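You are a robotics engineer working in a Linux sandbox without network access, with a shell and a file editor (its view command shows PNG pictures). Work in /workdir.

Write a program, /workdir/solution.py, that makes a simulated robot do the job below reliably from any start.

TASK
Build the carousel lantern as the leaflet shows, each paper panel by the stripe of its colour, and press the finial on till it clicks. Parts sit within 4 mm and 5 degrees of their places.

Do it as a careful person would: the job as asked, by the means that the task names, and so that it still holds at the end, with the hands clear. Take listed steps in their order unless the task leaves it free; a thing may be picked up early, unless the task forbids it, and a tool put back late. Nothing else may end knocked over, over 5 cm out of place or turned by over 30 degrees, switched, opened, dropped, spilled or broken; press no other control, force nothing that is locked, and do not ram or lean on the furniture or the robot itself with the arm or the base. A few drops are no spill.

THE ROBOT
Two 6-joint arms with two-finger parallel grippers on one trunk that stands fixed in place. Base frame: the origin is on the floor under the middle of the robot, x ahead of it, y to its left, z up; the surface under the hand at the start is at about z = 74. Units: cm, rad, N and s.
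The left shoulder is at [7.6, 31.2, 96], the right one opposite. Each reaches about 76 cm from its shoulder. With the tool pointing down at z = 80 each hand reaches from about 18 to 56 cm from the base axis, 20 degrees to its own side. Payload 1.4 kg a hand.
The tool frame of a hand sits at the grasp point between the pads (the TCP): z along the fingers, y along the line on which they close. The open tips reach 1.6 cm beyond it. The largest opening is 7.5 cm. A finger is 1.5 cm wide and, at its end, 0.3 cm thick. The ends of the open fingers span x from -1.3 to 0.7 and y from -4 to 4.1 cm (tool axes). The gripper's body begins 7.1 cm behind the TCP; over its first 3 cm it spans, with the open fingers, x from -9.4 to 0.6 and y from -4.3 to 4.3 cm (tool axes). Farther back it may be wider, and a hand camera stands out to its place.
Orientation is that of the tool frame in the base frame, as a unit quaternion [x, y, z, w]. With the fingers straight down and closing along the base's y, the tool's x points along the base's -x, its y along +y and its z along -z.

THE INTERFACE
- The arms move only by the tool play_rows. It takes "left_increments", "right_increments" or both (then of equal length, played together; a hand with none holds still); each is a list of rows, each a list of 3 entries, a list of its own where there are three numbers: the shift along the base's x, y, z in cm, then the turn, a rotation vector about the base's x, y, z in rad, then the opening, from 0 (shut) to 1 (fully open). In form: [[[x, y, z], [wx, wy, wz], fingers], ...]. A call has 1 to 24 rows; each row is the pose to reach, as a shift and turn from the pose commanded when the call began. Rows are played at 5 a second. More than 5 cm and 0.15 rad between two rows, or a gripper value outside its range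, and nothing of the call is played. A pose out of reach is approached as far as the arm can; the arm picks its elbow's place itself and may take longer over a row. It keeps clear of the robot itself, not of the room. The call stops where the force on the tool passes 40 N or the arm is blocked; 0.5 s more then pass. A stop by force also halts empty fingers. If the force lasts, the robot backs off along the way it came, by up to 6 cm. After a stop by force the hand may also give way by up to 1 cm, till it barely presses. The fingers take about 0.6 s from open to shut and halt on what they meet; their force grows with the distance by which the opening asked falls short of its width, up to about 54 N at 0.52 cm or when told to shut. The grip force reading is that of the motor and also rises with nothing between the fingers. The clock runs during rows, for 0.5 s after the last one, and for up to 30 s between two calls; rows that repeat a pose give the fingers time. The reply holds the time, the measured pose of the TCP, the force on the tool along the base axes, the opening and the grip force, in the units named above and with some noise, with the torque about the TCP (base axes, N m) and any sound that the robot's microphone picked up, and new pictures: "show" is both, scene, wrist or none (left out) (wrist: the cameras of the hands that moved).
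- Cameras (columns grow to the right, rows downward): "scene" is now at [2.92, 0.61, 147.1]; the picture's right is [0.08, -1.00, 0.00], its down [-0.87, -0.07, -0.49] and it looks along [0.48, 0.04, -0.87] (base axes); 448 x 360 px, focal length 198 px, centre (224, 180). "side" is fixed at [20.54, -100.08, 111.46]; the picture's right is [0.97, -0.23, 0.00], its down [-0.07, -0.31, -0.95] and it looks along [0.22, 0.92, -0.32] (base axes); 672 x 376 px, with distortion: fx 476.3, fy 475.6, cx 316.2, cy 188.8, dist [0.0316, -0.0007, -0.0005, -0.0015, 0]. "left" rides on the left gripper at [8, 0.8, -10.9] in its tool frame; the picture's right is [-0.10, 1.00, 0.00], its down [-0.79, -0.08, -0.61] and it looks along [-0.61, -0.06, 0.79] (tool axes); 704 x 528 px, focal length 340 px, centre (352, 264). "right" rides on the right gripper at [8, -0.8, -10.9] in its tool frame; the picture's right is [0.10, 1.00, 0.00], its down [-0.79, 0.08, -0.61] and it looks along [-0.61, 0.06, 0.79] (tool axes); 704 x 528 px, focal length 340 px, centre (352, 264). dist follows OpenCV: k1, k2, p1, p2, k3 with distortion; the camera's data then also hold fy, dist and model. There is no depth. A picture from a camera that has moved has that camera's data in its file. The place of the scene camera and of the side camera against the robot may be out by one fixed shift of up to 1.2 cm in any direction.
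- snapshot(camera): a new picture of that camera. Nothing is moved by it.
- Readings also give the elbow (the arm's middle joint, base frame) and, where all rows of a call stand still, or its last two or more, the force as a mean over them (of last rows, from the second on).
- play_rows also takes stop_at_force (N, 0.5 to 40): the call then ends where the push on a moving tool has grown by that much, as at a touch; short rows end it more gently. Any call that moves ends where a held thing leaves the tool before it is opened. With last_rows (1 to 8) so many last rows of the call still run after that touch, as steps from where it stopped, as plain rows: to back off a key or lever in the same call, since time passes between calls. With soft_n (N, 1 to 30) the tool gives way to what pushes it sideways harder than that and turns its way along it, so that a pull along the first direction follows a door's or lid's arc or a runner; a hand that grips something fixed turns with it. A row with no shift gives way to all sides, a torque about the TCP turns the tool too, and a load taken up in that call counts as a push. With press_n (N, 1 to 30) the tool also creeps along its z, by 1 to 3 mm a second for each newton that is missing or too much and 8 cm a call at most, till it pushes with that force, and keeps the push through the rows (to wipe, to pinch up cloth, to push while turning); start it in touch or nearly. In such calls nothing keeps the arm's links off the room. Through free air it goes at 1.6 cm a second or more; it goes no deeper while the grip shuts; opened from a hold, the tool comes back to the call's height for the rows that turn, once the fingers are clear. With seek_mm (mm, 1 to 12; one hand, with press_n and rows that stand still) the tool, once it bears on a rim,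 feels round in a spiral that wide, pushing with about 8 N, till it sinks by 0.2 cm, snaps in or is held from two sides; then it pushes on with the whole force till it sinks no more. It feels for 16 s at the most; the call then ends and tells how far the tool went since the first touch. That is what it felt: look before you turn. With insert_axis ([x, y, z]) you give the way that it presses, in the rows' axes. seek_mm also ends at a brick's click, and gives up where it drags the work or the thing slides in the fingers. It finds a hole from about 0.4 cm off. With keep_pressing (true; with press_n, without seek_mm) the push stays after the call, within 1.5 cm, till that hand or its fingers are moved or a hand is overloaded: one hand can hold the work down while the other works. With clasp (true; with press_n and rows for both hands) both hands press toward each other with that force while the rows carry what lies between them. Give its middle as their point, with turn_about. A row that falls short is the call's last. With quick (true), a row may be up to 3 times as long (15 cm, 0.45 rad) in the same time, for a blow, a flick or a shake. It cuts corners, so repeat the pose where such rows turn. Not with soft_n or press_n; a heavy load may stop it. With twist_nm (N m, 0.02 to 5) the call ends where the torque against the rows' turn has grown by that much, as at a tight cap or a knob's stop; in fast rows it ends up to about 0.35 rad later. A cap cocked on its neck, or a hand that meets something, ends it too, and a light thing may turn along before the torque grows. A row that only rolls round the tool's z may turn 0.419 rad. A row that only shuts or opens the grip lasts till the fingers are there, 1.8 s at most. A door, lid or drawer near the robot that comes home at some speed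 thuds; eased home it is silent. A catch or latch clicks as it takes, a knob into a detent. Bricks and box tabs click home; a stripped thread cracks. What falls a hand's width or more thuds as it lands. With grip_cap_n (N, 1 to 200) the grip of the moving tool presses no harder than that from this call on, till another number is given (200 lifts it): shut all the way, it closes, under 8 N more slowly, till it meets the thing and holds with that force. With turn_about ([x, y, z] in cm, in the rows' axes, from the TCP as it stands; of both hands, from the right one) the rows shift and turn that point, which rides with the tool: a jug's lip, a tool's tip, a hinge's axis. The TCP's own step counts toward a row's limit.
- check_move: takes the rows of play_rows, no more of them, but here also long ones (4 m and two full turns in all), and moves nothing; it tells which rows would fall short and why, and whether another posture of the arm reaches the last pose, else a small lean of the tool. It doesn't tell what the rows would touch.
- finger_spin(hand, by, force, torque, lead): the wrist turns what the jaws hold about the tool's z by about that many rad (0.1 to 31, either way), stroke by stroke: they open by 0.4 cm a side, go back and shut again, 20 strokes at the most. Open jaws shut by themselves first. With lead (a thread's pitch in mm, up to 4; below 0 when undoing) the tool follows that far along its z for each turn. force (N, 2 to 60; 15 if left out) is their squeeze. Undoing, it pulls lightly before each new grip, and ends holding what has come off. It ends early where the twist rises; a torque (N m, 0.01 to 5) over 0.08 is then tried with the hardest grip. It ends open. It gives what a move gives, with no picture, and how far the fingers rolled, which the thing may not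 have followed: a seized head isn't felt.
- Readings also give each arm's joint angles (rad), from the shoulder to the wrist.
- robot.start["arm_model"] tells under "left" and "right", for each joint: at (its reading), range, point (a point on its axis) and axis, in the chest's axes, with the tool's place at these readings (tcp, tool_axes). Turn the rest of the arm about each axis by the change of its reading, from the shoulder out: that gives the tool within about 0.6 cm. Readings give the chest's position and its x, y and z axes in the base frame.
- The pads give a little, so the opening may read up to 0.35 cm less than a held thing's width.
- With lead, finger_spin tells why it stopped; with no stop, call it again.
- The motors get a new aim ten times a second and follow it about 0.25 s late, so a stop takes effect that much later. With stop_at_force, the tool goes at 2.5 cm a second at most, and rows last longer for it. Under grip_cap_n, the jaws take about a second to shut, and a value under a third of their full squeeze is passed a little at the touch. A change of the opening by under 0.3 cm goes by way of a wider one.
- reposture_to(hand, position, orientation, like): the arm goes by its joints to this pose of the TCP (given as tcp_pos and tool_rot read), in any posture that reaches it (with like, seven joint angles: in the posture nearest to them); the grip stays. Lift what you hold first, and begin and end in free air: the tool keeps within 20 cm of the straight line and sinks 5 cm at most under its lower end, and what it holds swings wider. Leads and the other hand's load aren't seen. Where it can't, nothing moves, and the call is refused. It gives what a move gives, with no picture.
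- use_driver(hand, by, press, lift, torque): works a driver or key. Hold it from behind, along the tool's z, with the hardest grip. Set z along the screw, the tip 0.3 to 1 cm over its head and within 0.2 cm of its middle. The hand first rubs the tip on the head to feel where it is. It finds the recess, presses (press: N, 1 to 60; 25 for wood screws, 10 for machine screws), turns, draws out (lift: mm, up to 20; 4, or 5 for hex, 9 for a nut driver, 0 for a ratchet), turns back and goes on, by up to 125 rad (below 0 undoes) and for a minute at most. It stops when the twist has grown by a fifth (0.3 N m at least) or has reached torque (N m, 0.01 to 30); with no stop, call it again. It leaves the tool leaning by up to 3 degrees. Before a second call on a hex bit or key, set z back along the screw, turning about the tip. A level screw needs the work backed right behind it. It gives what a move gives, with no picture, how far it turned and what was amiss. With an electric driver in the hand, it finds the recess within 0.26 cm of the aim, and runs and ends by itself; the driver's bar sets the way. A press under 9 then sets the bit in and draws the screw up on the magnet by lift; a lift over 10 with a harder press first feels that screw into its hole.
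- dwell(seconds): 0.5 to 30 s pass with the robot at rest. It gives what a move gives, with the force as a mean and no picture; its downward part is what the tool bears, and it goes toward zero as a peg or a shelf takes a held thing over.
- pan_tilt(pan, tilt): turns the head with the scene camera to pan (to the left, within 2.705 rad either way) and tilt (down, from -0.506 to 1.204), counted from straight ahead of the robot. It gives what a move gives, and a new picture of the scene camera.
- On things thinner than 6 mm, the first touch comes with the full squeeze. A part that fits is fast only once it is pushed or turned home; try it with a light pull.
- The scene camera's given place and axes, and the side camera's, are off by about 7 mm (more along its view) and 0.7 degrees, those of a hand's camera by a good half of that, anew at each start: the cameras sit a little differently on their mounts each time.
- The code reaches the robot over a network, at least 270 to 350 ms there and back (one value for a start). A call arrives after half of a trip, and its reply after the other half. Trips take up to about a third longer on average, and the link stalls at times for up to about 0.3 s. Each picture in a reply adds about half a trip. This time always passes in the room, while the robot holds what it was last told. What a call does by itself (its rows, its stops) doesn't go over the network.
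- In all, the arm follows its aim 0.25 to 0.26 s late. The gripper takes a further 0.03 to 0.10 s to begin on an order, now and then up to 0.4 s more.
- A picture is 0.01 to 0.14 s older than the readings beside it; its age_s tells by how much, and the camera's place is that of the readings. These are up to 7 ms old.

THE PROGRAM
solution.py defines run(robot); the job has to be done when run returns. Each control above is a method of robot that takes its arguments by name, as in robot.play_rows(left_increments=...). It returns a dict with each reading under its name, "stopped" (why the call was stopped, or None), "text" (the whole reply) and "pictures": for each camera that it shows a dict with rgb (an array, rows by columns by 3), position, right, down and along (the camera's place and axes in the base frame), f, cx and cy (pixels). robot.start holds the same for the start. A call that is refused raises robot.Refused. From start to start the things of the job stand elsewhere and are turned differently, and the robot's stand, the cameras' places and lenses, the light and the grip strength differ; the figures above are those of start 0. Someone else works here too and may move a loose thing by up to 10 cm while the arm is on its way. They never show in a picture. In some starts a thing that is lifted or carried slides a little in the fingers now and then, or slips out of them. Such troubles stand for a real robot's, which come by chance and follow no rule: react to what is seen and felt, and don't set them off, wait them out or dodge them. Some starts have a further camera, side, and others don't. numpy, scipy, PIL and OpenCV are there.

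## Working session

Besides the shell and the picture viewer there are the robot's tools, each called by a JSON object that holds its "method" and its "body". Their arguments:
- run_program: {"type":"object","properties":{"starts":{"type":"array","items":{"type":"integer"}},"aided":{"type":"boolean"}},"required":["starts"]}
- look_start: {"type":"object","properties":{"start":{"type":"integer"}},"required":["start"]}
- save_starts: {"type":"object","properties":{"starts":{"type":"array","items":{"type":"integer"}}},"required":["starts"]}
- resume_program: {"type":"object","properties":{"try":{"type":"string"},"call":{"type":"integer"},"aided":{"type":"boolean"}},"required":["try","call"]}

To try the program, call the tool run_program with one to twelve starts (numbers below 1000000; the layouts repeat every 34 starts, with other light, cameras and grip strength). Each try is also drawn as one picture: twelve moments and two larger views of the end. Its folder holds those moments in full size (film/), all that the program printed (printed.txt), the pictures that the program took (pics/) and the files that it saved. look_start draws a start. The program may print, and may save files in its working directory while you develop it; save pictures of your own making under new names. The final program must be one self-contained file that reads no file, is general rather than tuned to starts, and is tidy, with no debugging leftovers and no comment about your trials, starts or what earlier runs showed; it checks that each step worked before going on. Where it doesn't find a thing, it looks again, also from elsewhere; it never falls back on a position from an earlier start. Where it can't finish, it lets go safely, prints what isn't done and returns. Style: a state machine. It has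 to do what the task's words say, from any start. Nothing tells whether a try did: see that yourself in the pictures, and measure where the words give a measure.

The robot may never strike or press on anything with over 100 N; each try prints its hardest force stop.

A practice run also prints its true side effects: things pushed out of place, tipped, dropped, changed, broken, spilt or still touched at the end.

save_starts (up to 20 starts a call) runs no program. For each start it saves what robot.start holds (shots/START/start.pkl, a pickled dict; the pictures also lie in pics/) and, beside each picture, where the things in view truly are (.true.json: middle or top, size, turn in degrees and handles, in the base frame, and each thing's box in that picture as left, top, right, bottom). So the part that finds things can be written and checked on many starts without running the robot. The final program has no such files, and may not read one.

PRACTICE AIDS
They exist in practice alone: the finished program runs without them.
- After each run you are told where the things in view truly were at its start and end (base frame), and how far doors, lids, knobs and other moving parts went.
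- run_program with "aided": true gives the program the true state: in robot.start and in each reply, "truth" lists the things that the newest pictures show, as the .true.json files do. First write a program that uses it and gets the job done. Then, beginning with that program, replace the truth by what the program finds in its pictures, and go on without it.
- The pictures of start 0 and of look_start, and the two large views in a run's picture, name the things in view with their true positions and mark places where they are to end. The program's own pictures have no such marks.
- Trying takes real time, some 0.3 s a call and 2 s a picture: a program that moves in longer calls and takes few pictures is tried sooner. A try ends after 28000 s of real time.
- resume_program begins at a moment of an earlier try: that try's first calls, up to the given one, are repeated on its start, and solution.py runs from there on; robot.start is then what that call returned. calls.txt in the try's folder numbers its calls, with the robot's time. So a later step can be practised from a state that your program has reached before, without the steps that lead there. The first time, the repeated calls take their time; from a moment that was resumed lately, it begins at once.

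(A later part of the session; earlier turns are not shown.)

View /workdir/shots/6/pics/000_scene.png

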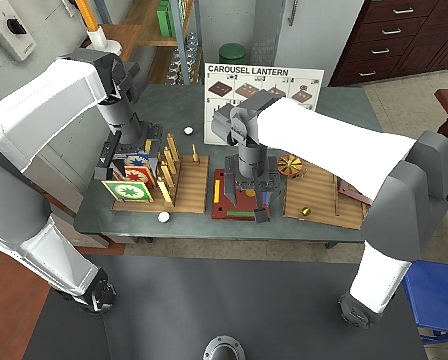

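```bash
cd /workdir && wc -l src/*.py && cat src/job.py
```

```text
   365 src/arm.py
   207 src/choice.py
    37 src/debug.py
    17 src/ex1.py
    29 src/ex10.py
    31 src/ex2.py
    22 src/ex3.py
    15 src/ex4.py
    18 src/ex5.py
    67 src/ex6.py
    76 src/ex7.py
    38 src/ex8.py
   103 src/ex9.py
    49 src/explore_lib.py
   135 src/geom.py
   290 src/job.py
    92 src/kin.py
   506 src/parts.py
   211 src/plan.py
   335 src/shapes.py
   520 src/skills.py
    19 src/truth.py
   349 src/vision.py
   149 src/world.py
  3680 total


# ---------------------------------------------------------------- the job, as a state machine

State = enum.Enum("State", "SURVEY CHOOSE FIND MAKE_WAY TAKE PASS_ON BRING FIT SEAT CLICK RELEASE CHECK "
                           "DRAW_NEAR TIDY INSPECT RECOVER SET_DOWN GIVE_UP PARK DONE")
PATIENCE = 7.0      # the setbacks allowed for one part
TRIES = 6           # the tries at a hole before the part is lifted and viewed anew


class Job:
    """Each state is a method that does one step, checks it, and gives the next state."""

    def __init__(self, robot):
        self.rig = Rig(robot)
        self.kit = Kit(self.rig)
        self.hands = Hands(self.kit)
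        self.search = Search(self.hands)
        self.part, self.sought, self.plan = None, None, None
        self.arms, self.goal, self.slack, self.tries = [], None, 0.0, 0
        self.is_surveyed, self.searched = False, set()
        self.setbacks = collections.Counter()
        self.trouble = None

    def run(self):
        state = State.SURVEY
        while state is not State.DONE:
            log('==', state.name, self.part and self.part.name, 'cpu', _time.process_time())  #D
            try:
                state = getattr(self, state.name.lower())()
            except Exception as trouble:
                log('TROUBLE', repr(trouble) if isinstance(trouble, Trouble) else _tb.format_exc())  #D
                state = self.after_trouble(state, trouble)
        self.report()

    def after_trouble(self, state, trouble):
        if state in (State.GIVE_UP, State.PARK):
            return State.PARK if state is State.GIVE_UP else State.DONE
        self.trouble = trouble
        self.setbacks[self.part] += 0.4 if isinstance(trouble, Changed) else 1.0
        return State.RECOVER if self.setbacks[self.part] < PATIENCE else State.GIVE_UP

    def holder(self):
        return next((arm for arm in self.rig.arms if arm.held is not None), None)

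    def has_clicked(self):
        return self.part is self.kit.finial and self.rig.has_clicked

    def report(self):
        left = [part.name for part in self.kit.to_do()]
        if left:
            print("Not done: %s (%s)." % (", ".join(left), self.trouble))
        else:
            print("The lantern is built and the finial has clicked.")
        if self.rack_is_off():
            print("Not done: the rack is not back in its place.")

    def rack_is_off(self):
        rack = self.kit.rack
        return rack.is_known() and distance(rack.slid @ rack.pose(), rack.pose()) > 2.5

    # ---- getting ready

    def survey(self):
        if not self.search.overview():
            raise Trouble("the base or the rack is not found")
        self.search.calibrate()
        if not self.search.read_rack():
            self.search.find(self.kit.rack)
            raise Trouble("the rack is not seen clearly")
        self.is_surveyed = True
        return State.CHOOSE

    def choose(self):
        """Picks the next part, the hand for it and the grip."""
        kit = self.kit
        parts = kit.next_parts()
        if not parts:
            return State.TIDY
        if self.part not in parts:
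            self.part = parts[0]
        missing = [thing for thing in (kit.base, kit.rack) if thing.is_missed]
        missing += [thing for thing in kit.loose() if isinstance(thing, Part) and thing not in self.searched
                    and (not thing.is_known() or thing.hint or (thing in parts and not thing.is_sure()))]
        missing += [part for part in parts if not part.is_known() or part.hint or part.is_missed]
        if missing:
            self.sought = missing[0]
            return State.FIND
        parts = sorted(parts, key=lambda part: (part is not self.part or not self.setbacks[part], part.pose()[0, 3]))
        for part in parts:
            cost, *plan = Placing(part, part.next_places()).best_pick()
            log('pick', part.name, cost, plan and plan[0].hand)  #D
            if cost < math.inf:
                self.part, self.plan = part, plan
                return State.TAKE
        self.part = parts[0]
        return State.MAKE_WAY

    def find(self):
        self.searched.add(self.sought)
        if not self.search.find(self.sought) and (self.sought in self.kit.next_parts() or self.sought.is_missed):
            self.setbacks[self.part] += 2.0
            raise Trouble("the %s is not found" % self.sought.name)
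        return State.CHOOSE

    def make_way(self):
        """No hand can do the part as things stand: the rack or the base is slid a little."""
        kit, part = self.kit, self.part
        if Placing(part, part.next_places()).least_cost() == math.inf:
            carrier, goal = kit.base, best_slide(kit.base, lambda: hardest_placing(kit), 5.0)
        else:
            carrier, goal = kit.rack, best_slide(kit.rack, lambda: Placing(part, part.next_places()).best_pick()[0], 8.0)
        if goal is None:
            part.is_missed = True
            raise Trouble("no hand can bring the %s to its place" % part.name)
        self.setbacks[part] += 0.4
        self.hands.drag(carrier, goal)
        return State.CHOOSE if self.setbacks[part] < PATIENCE else State.GIVE_UP

    def draw_near(self):
        """With the spindle as a handle, draws the base to where all the rest can be placed."""
        goal = best_slide(self.kit.base, lambda: hardest_placing(self.kit), 5.0)
        if goal is not None:
            self.hands.drag(self.kit.base, goal)
        return State.CHOOSE

    # ---- one part

    def take(self):
        arm, hold = self.plan
        self.hands.take(arm, self.part, hold)
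        return State.BRING

    def bring(self):
        arm, part = self.holder(), self.part
        placing, hold = Placing(part, part.next_places()), inv(part.local)
        for self.slack in (0.0, 0.05, 0.5, 1.0):
            cost, goal = placing.direct(arm, hold, self.slack)
            if cost < math.inf:
                break
        way = placing.best_way([(0.0, arm, hold)], (cost,))
        log('way', cost, way[0], len(way), 'slack', self.slack)  #D
        if len(way) > 1:
            self.plan = way[3:]
            return State.PASS_ON
        if cost == math.inf:
            return State.SET_DOWN
        self.arms, self.goal = self.hands.bring(arm, goal, self.slack)
        self.tries, self.rig.has_clicked = 0, False
        return State.FIT

    def pass_on(self):
        self.setbacks[self.part] += 0.3
        self.hands.pass_on(self.holder(), *self.plan)
        return State.BRING if self.setbacks[self.part] < PATIENCE else State.GIVE_UP

    def fit(self):
        """One try at getting the part's tips into their place."""
        arm, part = self.arms[0], self.part
        way = part.ways_in[self.tries % len(part.ways_in)]
        if way == "lean" and self.hands.can_lean(arm, self.goal):
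            self.goal = self.hands.lean_in(self.arms, self.goal)
        else:
            offset = 0.1 * (self.tries > 1) * rot_z(RANDOM.uniform(0.0, 2 * math.pi))[0]
            self.goal = self.hands.lower_in(self.arms, self.goal, "stir" if way == "lean" else way, offset)
        log('>> FIT', way, part.name, show(inv(self.goal @ pose(part.entry * UP) @ part.mouth) @ part.pose() @ part.mouth), np.array(part.over(self.goal)))  #D
        if part.is_in(self.goal) or self.has_clicked():
            return State.SEAT
        self.tries += 1
        if self.tries == TRIES:
            raise Trouble("the %s does not go into its place" % part.name)
        self.hands.lift_out(arm, self.goal, 1.2 - 0.3 * self.slack)
        self.kit.world.loosen(part, SLIDE, arm.tool)
        return State.FIT

    def seat(self):
        """Lowers the part to the bottom of its place, a few centimetres at a time."""
        arm, part = self.arms[0], self.part
        low = part.heights(self.slack)[0]
        height = part.over(self.goal)[1] - low
        aim = height - 3.2 if height > 4.0 else -0.2
        self.hands.carry(arm, [shifted(self.goal, (low + aim) * UP)], 0.5 if height > 4.0 else 0.3)
        self.goal = self.hands.measure(self.arms, self.goal)
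        if part is self.kit.finial:
            return State.CLICK
        if aim < 0.0 and part.over(self.goal)[1] > low + 0.25:
            arm.press(part.local, 3.0)
            self.goal = self.hands.measure(self.arms, self.goal)
        aside, now = part.over(self.goal)
        log('>> SEAT', part.name, show(inv(self.goal) @ part.pose()), aside, now, np.array(arm.reply[arm.hand + '_contact_force']))  #D
        if aside > 0.6 or now - low > (height - 1.0 if aim > 0.0 else 0.45):
            raise Trouble("the %s sticks on its way down" % part.name)
        return State.SEAT if aim > 0.0 else State.RELEASE

    def click(self):
        for force in (4.0, 8.0, 12.0, 17.0):
            if not self.has_clicked():
                self.arms[0].press(self.part.local, force)
        if not self.has_clicked():
            raise Trouble("the finial does not click")
        return State.RELEASE

    def release(self):
        self.hands.let_go(self.arms[0], self.kit.base)
        return State.CHECK

    def check(self):
        """Sees whether the part stays in its place with the hand away."""
        part = self.part
        found = [self.hands.look(arm, *part.bearers(), part)[part] for arm in self.arms]
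        for azimuth in (-0.7, 0.7):
            if not (any(found) and part.is_right()):
                found.append(self.search.close_look(part, part.middle(), liking(azimuth, 40 * DEGREE))[1])
        log('>> CHECK', part.name, found, show(inv(part.nearest_place(part.pose())) @ part.pose()))  #D
        if not self.has_clicked() and not (any(found) and part.is_right()):
            part.is_missed = not any(found)
            raise Trouble("the %s does not sit right" % part.name)
        self.kit.fix(part)
        return State.DRAW_NEAR if part is self.kit.spindle else State.CHOOSE

    # ---- the end

    def tidy(self):
        """Slides the rack back, if it was drawn far."""
        rack, self.part = self.kit.rack, None
        if not self.rack_is_off():
            return State.INSPECT
        if not self.search.find(rack):
            raise Trouble("the rack is not found")
        goals = [between(rack.pose(), inv(rack.slid) @ rack.pose(), share) for share in (1.0, 0.85, 0.7, 0.55)]
        goal = next((T for T in goals if can_slide(rack, T) and best_handle(rack, T)[0] < math.inf), None)
        if goal is None:
            return State.INSPECT
        self.setbacks[None] += 1.0
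        self.hands.drag(rack, goal)
        return State.TIDY if self.setbacks[None] < PATIENCE else State.INSPECT

    def inspect(self):
        """A last look at the whole lantern, from both sides."""
        kit = self.kit
        parts = [part for part in kit.panels + [kit.frame, kit.finial] if part.is_placed]
        for arm in self.rig.arms:
            wish = liking(-0.8 * SIDE[arm.hand], 60 * DEGREE)
            picture, _ = self.search.view(arm, around(kit.base.pose()[:3, 3] + 10 * UP, 8.0), 34.0, wish, kit.base)
            for part in parts if picture is not None else ():
                picture.locate(part)
            self.hands.rest(arm)
        for part in parts:
            log('>> END', part.name, show(inv(part.nearest_place(part.pose())) @ part.pose()))  #D
            if not part.is_right():
                part.is_placed, self.trouble = False, "it has shifted since it was placed"
        return State.PARK

    def recover(self):
        if self.has_clicked():
            self.kit.fix(self.part)
            return State.CHOOSE if self.holder() is None else State.RELEASE
        for arm in self.rig.arms:
            self.hands.come_clear(arm)
        if not self.is_surveyed:
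            return State.SURVEY
        return State.CHOOSE if self.holder() is None else State.BRING

    def set_down(self):
        """The part is of no use in this grip: it is laid down, to be taken anew."""
        self.setbacks[self.part] += 1.0
        self.hands.set_down(self.holder())
        return State.CHOOSE if self.setbacks[self.part] < PATIENCE else State.GIVE_UP

    def give_up(self):
        """Lets go of all, as gently as can be."""
        hands = self.hands
        if self.has_clicked() and self.holder() is not None:
            hands.let_go(self.holder(), self.kit.base)
        for arm, step in itertools.product(self.rig.arms, (hands.come_clear, hands.set_down, hands.put_down_here)):
            if arm.held is not None or step == hands.come_clear:
                with contextlib.suppress(Trouble):
                    step(arm)
        if self.is_surveyed and self.part is not None and self.part not in (self.kit.spindle, self.kit.frame): log('SKIP', self.part.name); [s.remove(self.part) for s in self.kit.steps if self.part in s and s.__class__ is list]; self.part = None; return State.CHOOSE  #D
        return State.PARK

    def park(self):
        for arm in self.rig.arms:
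            self.hands.rest(arm)
        return State.DONE


def run(robot):
    robot = instrument(robot)  #D
    Job(robot).run()
```

```bash
cd /workdir && cat src/skills.py
```

```text
# ---------------------------------------------------------------- what the hands can do

ON_PART = np.array([0.2, 0.1, 0.15, 0.03, 0.05, 0.04])      # how well the open fingers are set, in the tool's axes
SQUEEZE = (0.06, 0.12, 0.06, 0.02, 0.02, 0.02)              # how a part shifts when the fingers shut on it
SETTLING = (0.08, 0.08, 0.15, 0.015, 0.015, 0.015)          # how a part shifts when it is let go
CLEAR = 0.6             # the height over a rim at which a part is lined up
GLANCE = 9.0            # this far from its goal a hand looks whether all is still as it was
MOVED = 0.8             # a thing that is off by more has been moved
VAGUE = 0.035           # a part whose tips are less sure than this is viewed from another side
LEAN, LEAN_BACK = 0.1, 0.26


class Trouble(Exception):
    """A step did not work out."""


class Changed(Trouble):
    """Things are not as they were when the step was planned."""


class Hands:
    """Moving, looking, taking and putting."""

    def __init__(self, kit):
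        self.kit, self.rig, self.world = kit, kit.rig, kit.world

    # ---- moving

    @staticmethod
    def path(arm, q):
        room = Room.now(arm)
        way = room.route(arm.joints, q) if room.gap(q) > -0.1 else None
        log('  path', arm.hand, way and len(way), 'gap', room.gap(q), 'from', room.gap(arm.joints))  #D
        return way and room.paced(way)

    def follow(self, arm, path, rest=1):
        if not arm.follow(path, rest):
            raise Trouble("the %s arm was stopped on its way" % arm.hand)
        self.check_grip(arm)

    def go(self, arm, q, is_wary=False):
        """Takes the arm to a posture by a free way; the other arm makes room if it has to."""
        path = self.path(arm, q)
        if path is None and self.rig.other(arm).held is None:
            self.rest(self.rig.other(arm))
            path = self.path(arm, q)
        if path is None:
            raise Trouble("the %s arm finds no way" % arm.hand)
        goal = arm.tool_at(q)
        far = max([0] + [k + 1 for k, point in enumerate(path) if distance(arm.tool_at(point), goal) > GLANCE])
        if is_wary and far > 2:
            self.follow(arm, path[:far])
            self.keep_watch(arm, *self.kit.loose_near(goal[:3, 3]))
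            path = path[far:]
        self.follow(arm, path, 2)

    def rest(self, arm, aside=False):
        """Takes an arm up and out of the way: beside the trunk, or even out of the head's sight."""
        side = SIDE[arm.hand]
        tool = pose((13, 53 * side, 101), down(1.2 * side, 0.2)) if aside else pose((24, 38 * side, 108), down(0.0, 0.5))
        path = self.path(arm, arm.joints_for(tool)) if distance(tool, arm.tool) > 2.0 else None
        if path is not None:
            self.follow(arm, path)

    def make_room(self, arm, *tools):
        """Sends the other arm away if it is near any of these poses."""
        partner = self.rig.other(arm)
        joints = [q for q in map(arm.joints_for, tools) if q is not None]
        if partner.held is None and any(balls_gap(arm.balls(q), partner.balls()) < 3.0 for q in joints):
            self.rest(partner)

    @staticmethod
    def withdraw(arm, opening=None):
        arm.glide([Room(arm, opening).way_out(arm.tool)], 0.9)

    def spread(self, arm, width):
        """Sets the opening of an empty hand, where there is room for that."""
        if abs(width - arm.grip) > 0.3:
            if width > arm.grip and Room(arm, width).gap(arm.joints) < 0.4:
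                self.withdraw(arm, width)
            arm.fingers(width)

    def carry(self, arm, poses, step, free=False):
        """Takes the held part along straight lines through these poses."""
        if not arm.glide([T @ inv(arm.held.local) for T in poses], step, free):
            raise Trouble("the %s cannot be moved on" % arm.held.name)
        self.check_grip(arm)

    # ---- looking

    def look(self, arm, *things):
        """Measures things with the arm's camera; tells for each whether it is there, or None if it is out of sight."""
        picture = self.rig.look(arm)
        return {thing: self.kit.spot(picture, thing) for thing in things}

    def keep_watch(self, arm, *things):
        """The same, while a plan relies on the loose things staying where they are."""
        before = {thing: thing.pose() for thing in things if thing in self.kit.loose()}
        found = self.look(arm, *things)
        for thing, T in before.items():
            if np.abs(thing.all_balls(thing.pose()) - thing.all_balls(T)).max() > MOVED:
                raise Changed("the %s has moved" % thing.name)
        return found

    def watch(self, arm, points, reach, wish, tools):
        """Sets the free hand's camera on the held part, out of the way of these poses of the hand that holds it."""
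        watcher = self.rig.other(arm)
        joints = [q for q in map(arm.joints_for, tools) if q is not None]
        busy = np.vstack([arm.balls(q) for q in joints + [arm.joints]]) + [0, 0, 0, 1.2]
        self.spread(watcher, OPEN)
        q = best_view(watcher, points, reach, wish, [arm.held], busy)
        path = None if q is None else self.path(watcher, q)
        if path is None:
            log('NO WATCH')  #D
            self.make_room(arm, *tools)
            return []
        self.follow(watcher, path, 2)
        return [watcher]

    def watch_tips(self, arm, goal):
        """The same, to see the part go into its place, across the direction in which that is least sure."""
        part = arm.held
        tool, tips = goal @ inv(part.local), apply(goal, part.tips) + part.entry * UP
        points = np.vstack([around(tip + height * UP, 0.8) for tip in tips for height in (0.2, 2.0)])
        tools = [tool, backed_off(tool, 7.0), shifted(tool, (part.entry + HOVER) * UP)]
        return self.watch(arm, points, 18.0 + np.linalg.norm(tips[0] - tips.mean(0)), across(part.vagueness()[1]), tools)

    def view_flank(self, arm):
        """Measures the held part from the side, which the hand's own camera cannot do."""
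        part, ahead = arm.held, arm.tool[:3, 1]
        points = apply(part.pose(), part.balls[::1 + len(part.balls) // 12, :3])
        for watcher in self.watch(arm, points, 24.0, lambda *way: 7.0 * (1.0 - (ray_of(*way) @ ahead) ** 2), []):
            self.look(watcher, part)
        self.look(arm, part)

    # ---- taking

    def check_grip(self, arm):
        part = arm.held
        if part is not None and arm.opening < 0.5 * part.width:
            arm.held = None
            part.forget()
            raise Trouble("the %s has slipped out of the fingers" % part.name)

    def reach_round(self, arm, part, hold):
        """Sets the open fingers round a part that stands, lies or is held by the other hand."""
        opening, planned = part.width + part.spare, part.pose() @ hold
        things = [part.parent, part] if isinstance(part.parent, Body) else [part]
        is_passed = isinstance(part.parent, Arm)
        before = Room(arm, opening, partner=None if is_passed else NOBODY).way_out(planned)
        self.make_room(arm, planned, before)
        self.spread(arm, opening)
        self.go(arm, arm.joints_for(before), not is_passed)
        found = self.look(arm, *things)
        if not any(found.values()) or (found[part] is False and not part.is_stowed):
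            things[-1 if not part.is_stowed else 0].is_missed = not is_passed
            raise Trouble("the %s is not seen where it was" % part.name)
        tool = part.pose() @ hold
        if distance(tool, planned) > 1.5 or angle(tool, planned) > 0.15:
            raise Changed("the %s has moved" % part.name)
        if not arm.glide([backed_off(tool, distance(before, planned) - 1.0), tool], 0.8):
            raise Trouble("the hand does not get to the " + part.name)
        self.keep_watch(arm, *things)
        arm.settle(HERE, part.pose() @ hold, ON_PART, tries=4)
        log('set', show(inv(part.pose() @ hold) @ arm.tool))  #D
        if not arm.is_at(HERE, part.pose() @ hold, 3.2 * ON_PART):
            raise Trouble("the fingers do not get round the " + part.name)

    def grip(self, arm, part, hold):
        part.bad_holds.append(part.pose() @ hold)
        try:
            self.reach_round(arm, part, hold)
        except Changed:
            part.bad_holds.pop()
            raise
        arm.fingers(0.0, part.force)
        log('grip', part.name, arm.opening, arm.reply[arm.hand + '_grasp_force'])  #D
        if not max(0.5 * part.width, part.width - 0.45) < arm.opening < part.width + 0.3:
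            raise Trouble("the fingers have missed the " + part.name)
        part.bad_holds.pop()

    def take(self, arm, part, hold):
        """Grips a part and lifts it free, or takes it over from the other hand."""
        self.grip(arm, part, hold)
        giver, lift = self.rig.other(arm), part.rise()
        is_passed = giver.held is part
        if is_passed:
            giver.fingers(part.width + part.spare)
            giver.held = None
        else:
            part.home = part.pose()
        self.world.attach(part, arm)
        arm.held, part.is_stowed = part, False
        self.world.loosen(part, SQUEEZE, arm.tool)
        self.look(arm, part)
        if is_passed:
            self.withdraw(giver)
        else:
            self.carry(arm, [shifted(part.pose(), lift * UP)], 0.5)
        self.world.loosen(part, SLIDE, arm.tool)
        self.world.loosen(part, SQUEEZE, arm.tool)
        part.come_square(arm)
        self.look(arm, part)
        log('held', show(inv(hold) @ inv(part.local)))  #D

    def pass_on(self, giver, new_hold, meeting):
        part = giver.held
        self.make_room(giver, meeting @ inv(part.local))
        self.go(giver, giver.joints_for(meeting @ inv(part.local)))
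        self.world.loosen(part, SLIDE, giver.tool)
        self.view_flank(giver)
        self.take(self.rig.other(giver), part, new_hold)

    def drag(self, carrier, goal):
        """Slides the rack or the base over the table, by something that sits in it."""
        cost, *way = best_handle(carrier, goal)
        if cost == math.inf:
            raise Trouble("there is nothing to slide the %s by" % carrier.name)
        arm, handle, hold = way
        self.make_room(arm, goal @ handle.local @ hold)
        self.grip(arm, handle, hold)
        hold, lead = inv(carrier.pose()) @ arm.tool, np.zeros(3)
        for _ in range(3):
            start = carrier.pose()
            has_gone = arm.glide([shifted(goal @ hold, lead)], 0.4, free=False)
            turn = rot_z(yaw_of(arm.tool @ inv(hold)))
            carrier.local = pose([*(arm.tool[:3, 3] - turn @ hold[:3, 3])[:2], start[2, 3]], turn)
            self.world.covariance[carrier.slots, carrier.slots] += carrier.on_the_level(0.4, 0.04, carrier.wobble)
            self.look(arm, carrier)
            carrier.slid = carrier.pose() @ inv(start) @ carrier.slid
            lead += goal[:3, 3] - carrier.pose()[:3, 3]
            log('dragged', carrier.name, show(inv(goal) @ carrier.pose()), np.array(arm.reply[arm.hand + '_contact_force']))  #D
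            if not has_gone or distance(carrier.pose(), goal) < 0.6 or np.linalg.norm(lead) > 3.0:
                break
        arm.relax()
        arm.fingers(handle.width + handle.spare)
        self.withdraw(arm)
        self.world.covariance[carrier.slots, carrier.slots] += carrier.on_the_level(0.2, 0.02, carrier.wobble)
        if not self.look(arm, carrier)[carrier]:
            carrier.is_missed = True

    # ---- putting

    def measure(self, arms, goal):
        """Looks at the held part and its place; gives the place as it is now known."""
        part = arms[0].held
        for arm in reversed(arms):
            self.keep_watch(arm, *part.bearers(), part)
        self.check_grip(arms[0])
        return part.nearest_place(goal)

    def bring(self, arm, goal, slack):
        """Brings the held part over its place; gives the arms that see it, and the place."""
        part, hold = arm.held, inv(arm.held.local)
        low, high = (shifted(goal, height * UP) @ hold for height in part.heights(slack))
        self.make_room(arm, low, high)
        self.go(arm, arm.joints_for(high), True)
        self.world.loosen(part, SLIDE, arm.tool)
        goal = self.measure([arm], goal)
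        arms = [arm] + self.watch_tips(arm, goal)
        goal = self.measure(arms, goal)
        if distance(hold, inv(part.local)) > 0.6 or angle(hold, inv(part.local)) > 0.08:
            raise Changed("the %s has slid in the fingers" % part.name)
        return arms, goal

    def line_up(self, arms, goal, lead):
        """Sets the part's mouth on the arc that leads down to the rim of its place."""
        arm, part = arms[0], arms[0].held
        above = pose(part.entry * UP) @ lead
        self.carry(arm, [shifted(goal @ above, -CLEAR * arm.fall(part.local @ part.mouth))], 0.5, True)
        for k in range(3):
            goal = self.measure(arms, goal)
            log('  vague', 10 * part.vagueness()[0])  #D
            if k == 0 and part.vagueness()[0] > VAGUE:
                arms[1:] = self.watch_tips(arm, goal)
                goal = self.measure(arms, goal)
                log('  vague again', 10 * part.vagueness()[0])  #D
            target = part.local @ part.mouth, goal @ above @ part.mouth, part.aim, CLEAR
            log('  lined', 10 * (arm.miss(*target)[0] * part.aim)[:3], np.degrees((arm.miss(*target)[0] * part.aim)[3:]))  #D
            if arm.is_at(*target):
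                break
            arm.settle(*target)
        return goal

    def lower_in(self, arms, goal, way, offset):
        """Lowers the part on to its place's rim and on, straight or with a small search; the soft arm gives way."""
        arm, part = arms[0], arms[0].held
        goal = self.line_up(arms, goal, pose(offset))
        point, side = part.local @ part.mouth, goal[:3, 0]
        touch = arm.fall(point) * ((part.pose() @ part.mouth)[2, 3] - (goal @ part.mouth)[2, 3] - part.entry + 0.3)
        if way == "stir":
            spiral = [(0.1 + 0.02 * k) * rot_z(2.4 * k) @ side - (0.1 + 0.05 * k) * UP for k in range(10)]
            arm.feel(point, [touch, touch, *(touch + spiral), touch - UP], 0.6)
        elif way == "rock":
            swings = [0.25 * (-1) ** k * side - 0.17 * (k + 1) * UP for k in range(3)]
            arm.feel(point, [touch, touch, *(touch + swings), touch - 0.8 * UP], 0.25)
        else:
            arm.feel(point, [touch, touch - 0.6 * UP])
        return self.measure(arms, goal)

    def lean_in(self, arms, goal):
        """Dips one corner of a square tenon into its hole, then draws it into the hole's corner."""
        arm, part = arms[0], arms[0].held
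        toward = unit(np.sign(goal[:3, :3].T @ (shoulder(arm.hand) - goal[:3, 3])) * [1.0, 1.0, 0.0])
        corner = part.mouth @ pose(0.85 * toward)

        def leaning(lean, back):
            return pose(-back * toward) @ corner @ pose(turn=rot(lean * np.cross(UP, toward))) @ inv(corner)

        goal = self.line_up(arms, goal, leaning(LEAN, LEAN_BACK))
        steps = ((0.5, LEAN, LEAN_BACK), (0.6, LEAN, -0.2), (1.1, 0.5 * LEAN, -0.1))
        self.carry(arm, [goal @ pose((part.entry - depth) * UP) @ leaning(*how) for depth, *how in steps], 0.15)
        return self.measure(arms, goal)

    def can_lean(self, arm, goal):
        """Whether the arm has room to lean the held part a little toward itself."""
        part = arm.held
        axis = np.cross(UP, unit((shoulder(arm.hand) - goal[:3, 3]) * [1.0, 1.0, 0.0]))
        tool = pose(goal[:3, 3] + part.entry * UP, rot(LEAN * axis) @ goal[:3, :3]) @ inv(part.local)
        return effort(Room(arm), tool, shifted(tool, -UP), shifted(tool, UP)) < math.inf

    def lift_out(self, arm, goal, clearance):
        """Lifts the held part straight up until its tips are this far over the rim."""
        part = arm.held
        lowest = (apply(part.pose(), part.tips) - apply(goal, part.tips))[:, 2].min()
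        if lowest < part.entry + clearance - 0.3:
            self.carry(arm, [shifted(part.pose(), (part.entry + clearance - lowest) * UP)], 0.4)

    def let_go(self, arm, parent):
        part = arm.held
        arm.relax()
        arm.fingers(part.width + part.spare / 2)
        self.world.attach(part, parent)
        arm.held = None
        self.world.loosen(part, SETTLING)
        self.withdraw(arm)

    def set_down(self, arm):
        """Lays the held part on a free spot of the table or, failing that, back where it was taken."""
        part, hold = arm.held, inv(arm.held.local)
        others, points = self.kit.beside(part), self.kit.grid(6.0)
        points = points[np.argsort(np.linalg.norm(points - arm.tool[:3, 3], axis=1))[:40]]
        spots = [T for T in self.kit.resting_poses(part, part.rests[-1][::4], points)
                 if others.gap(moved_balls(shifted(T, UP), part.balls)) > 0.7]
        homes = [part.home] if isinstance(part, Panel) else []      # lying flat, a panel gives the fingers no hold
        cost, *goal = Placing(part, homes).direct(arm, hold, 0.1)
        if cost == math.inf:
            cost, *goal = Placing(part, spots).direct(arm, hold, 0.1)
        goal = goal[0] if cost < math.inf else part.home
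        above = shifted(goal, (part.lift + 1.0) * UP)
        self.make_room(arm, goal @ hold, above @ hold)
        self.go(arm, arm.joints_for(above @ hold), True)
        arm.settle(part.local, above, part.aim)
        arm.glide([goal @ hold], 0.4, free=False)
        self.let_go(arm, None)
        part.is_missed = True

    def put_down_here(self, arm):
        """Lowers the held part straight on to whatever is under it."""
        room = Room.now(arm)
        free = itertools.takewhile(lambda T: room.gap_at(T) > -0.1, (shifted(arm.tool, -0.5 * k * UP) for k in range(80)))
        arm.glide([arm.tool, *free][-1:], 0.6, free=False)
        self.let_go(arm, None)

    def come_clear(self, arm):
        """Gets a hand out of whatever it was doing."""
        part = arm.held
        if part is not None:
            self.check_grip(arm)
            for goal in part.places():
                if np.hypot(*(part.pose() - goal)[:2, 3]) < 3.0 and tilt_of(part.pose()) < 0.4:
                    self.lift_out(arm, goal, HOVER)
        elif arm.grip == 0.0:
            arm.relax()
            arm.fingers(arm.opening + 2.0)
            self.withdraw(arm)
        elif Room(arm).gap(arm.joints) < SAFE - 0.3:
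            self.withdraw(arm)


# ---------------------------------------------------------------- looking for things

HEAD_POSES = ((0.0, 1.05), (0.4, 0.95), (-0.4, 0.95))
BASE_VIEWS = ((34, -45, 40), (27, -85, 45), (27, -10, 35))      # distance, azimuth of the left camera, slant


class Search:
    """The looking round with the head and with the hands' cameras."""

    def __init__(self, hands):
        self.hands, self.kit, self.rig = hands, hands.kit, hands.rig

    def from_above(self, pan, tilt):
        for arm in self.rig.arms:
            self.hands.rest(arm, aside=True)
        self.rig.call("pan_tilt", pan=pan, tilt=tilt)
        return self.rig.look_from_above()

    def view(self, arm, points, reach, wish, thing):
        """Takes a picture of some points from well above the table, and measures the thing and all that is loose."""
        self.hands.spread(arm, OPEN)
        q = best_view(arm, points, reach, wish, [thing], lowest=TABLE_Z + 10)
        path = None if q is None else self.hands.path(arm, q)
        if path is None:
            return None, None
        self.hands.follow(arm, path, 2)
        picture = self.rig.look(arm)
        loose = self.kit.loose()
        found = {other: self.kit.spot(picture, other) for other in loose + [thing] * (thing not in loose)}
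        return picture, found[thing]

    def close_look(self, thing, point, wish):
        """The same, by whichever hand is nearer."""
        size = float(np.clip(np.abs(thing.balls[:, :2]).max(), 1.8, 9.0))
        for arm in sorted(self.rig.arms, key=lambda arm: -SIDE[arm.hand] * point[1]):
            if arm.held is None:
                self.hands.make_room(arm, pose(point + 12 * UP, down(0.0, 0.5)))
                picture, found = self.view(arm, around(point, size), 20.0 + 1.3 * size, wish, thing)
                if picture is not None:
                    return picture, found
        return None, None

    def overview(self):
        """Finds the big things with the head; true once the base and the rack are known."""
        kit = self.kit
        for pan, tilt in HEAD_POSES:
            picture = self.from_above(pan, tilt)
            for thing in (kit.base, kit.rack, kit.leaflet, kit.table, kit.tray, kit.frame):
                if not thing.is_known():
                    kit.discover(picture, thing)
            if all(thing.is_known() for thing in (kit.base, kit.rack, kit.table)):
                break
        return all(thing.is_known() or self.find(thing) for thing in (kit.base, kit.rack))

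    def calibrate(self):
        """Each hand sees the base from three sides, which tells how far off its arm and its camera are."""
        base = self.kit.base
        for arm in self.rig.arms:
            for reach, azimuth, slant in BASE_VIEWS:
                wish = liking(azimuth * SIDE[arm.hand] * DEGREE, slant * DEGREE)
                self.view(arm, around(base.pose()[:3, 3], 8.0), reach, wish, base)
            self.hands.rest(arm)

    def read_rack(self):
        """Measures the rack and tells the panels in it apart."""
        rack = self.kit.rack
        for azimuth in (-0.3, 0.4, -0.9):
            picture, found = self.close_look(rack, rack.pose()[:3, 3] + 3 * UP, liking(azimuth, 40 * DEGREE))
            if found:
                self.kit.sort_panels(picture)
                return True
        return False

    def leads(self, thing, chances):
        """Where to look for a thing: where it was, where the head sees colours like its own, and where it may hide."""
        if thing.is_known() or thing.last_seen is not None:
            yield thing.middle() if thing.is_known() else thing.last_seen
        picture = self.from_above(*HEAD_POSES[0])
        chances.rule_out(picture, 0.15)
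        if self.kit.discover(picture, thing):
            yield thing.middle()
        for k, T in itertools.zip_longest(range(14), self.kit.guesses(picture, thing)[:4]):
            if T is not None and chances.is_open(thing.middle(T)):
                yield thing.middle(T)
            yield from [chances.best_spot()] * (k > 0)

    def bear_out(self, thing):
        """Views a thing from other sides until its pose is sure; false if it is not borne out."""
        rays = [] if thing.hint is None else [thing.hint[1]]
        for slant in (30, 50, 35, 55):
            if not thing.is_sure():
                picture, found = self.close_look(thing, thing.middle(), unlike(rays, slant * DEGREE))
                if found is False:
                    return False
                rays += [] if picture is None else [unit(thing.middle() - picture.camera.pose()[:3, 3])]
        return thing.hint is None

    def find(self, thing):
        """Follows the leads until the thing is found."""
        chances = Chances(self.kit, thing)
        for point in self.leads(thing, chances):
            log('find', thing.name, np.array(point))  #D
            picture, found = self.close_look(thing, point, unlike([]))
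            if found and self.bear_out(thing):
                thing.is_missed = False
                return True
            if (found is not None or thing.hint) and thing.is_known() and isinstance(thing, Part):
                thing.forget()
            chances.note_try(point)
            if picture is not None:
                chances.rule_out(picture, 0.1 ** picture.overlooks(chances.points))
        return False


class Chances:
    """How likely a thing that is not found is to be at each free spot of the table."""

    def __init__(self, kit, thing):
        self.thing, self.points = thing, kit.free_spots(thing, 3.0)
        middle, radius = (kit.usual_place(thing), 34.0) if thing.last_seen is None else (thing.last_seen, 14.0)
        reach = cdist(self.points, [shoulder(hand) for hand in HANDS]).min(1)
        self.weights = 1.0 / (1.0 + (cdist(self.points, [middle])[:, 0] / radius) ** 6 + (reach / 74.0) ** 40)
        self.tried = []

    def rule_out(self, picture, factors):
        corners = np.vstack([around(point, 1.2) for point in self.points])
        seen = picture.frames(corners) & ~picture.hidden(corners, self.thing)
        self.weights *= np.where(seen.reshape(-1, 5).mean(1) > 0.7, factors, 1.0)

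    def note_try(self, point):
        self.tried.append(point)
        self.weights[np.linalg.norm(self.points - point, axis=1) < 5.0] *= 0.3

    def is_open(self, point):
        return all(np.linalg.norm(point - other) > 4.0 for other in self.tried)

    def best_spot(self):
        return self.points[(self.weights ** 0.5 * (np.exp(-np.square(cdist(self.points, self.points) / 9.0)) @ self.weights)).argmax()]
```

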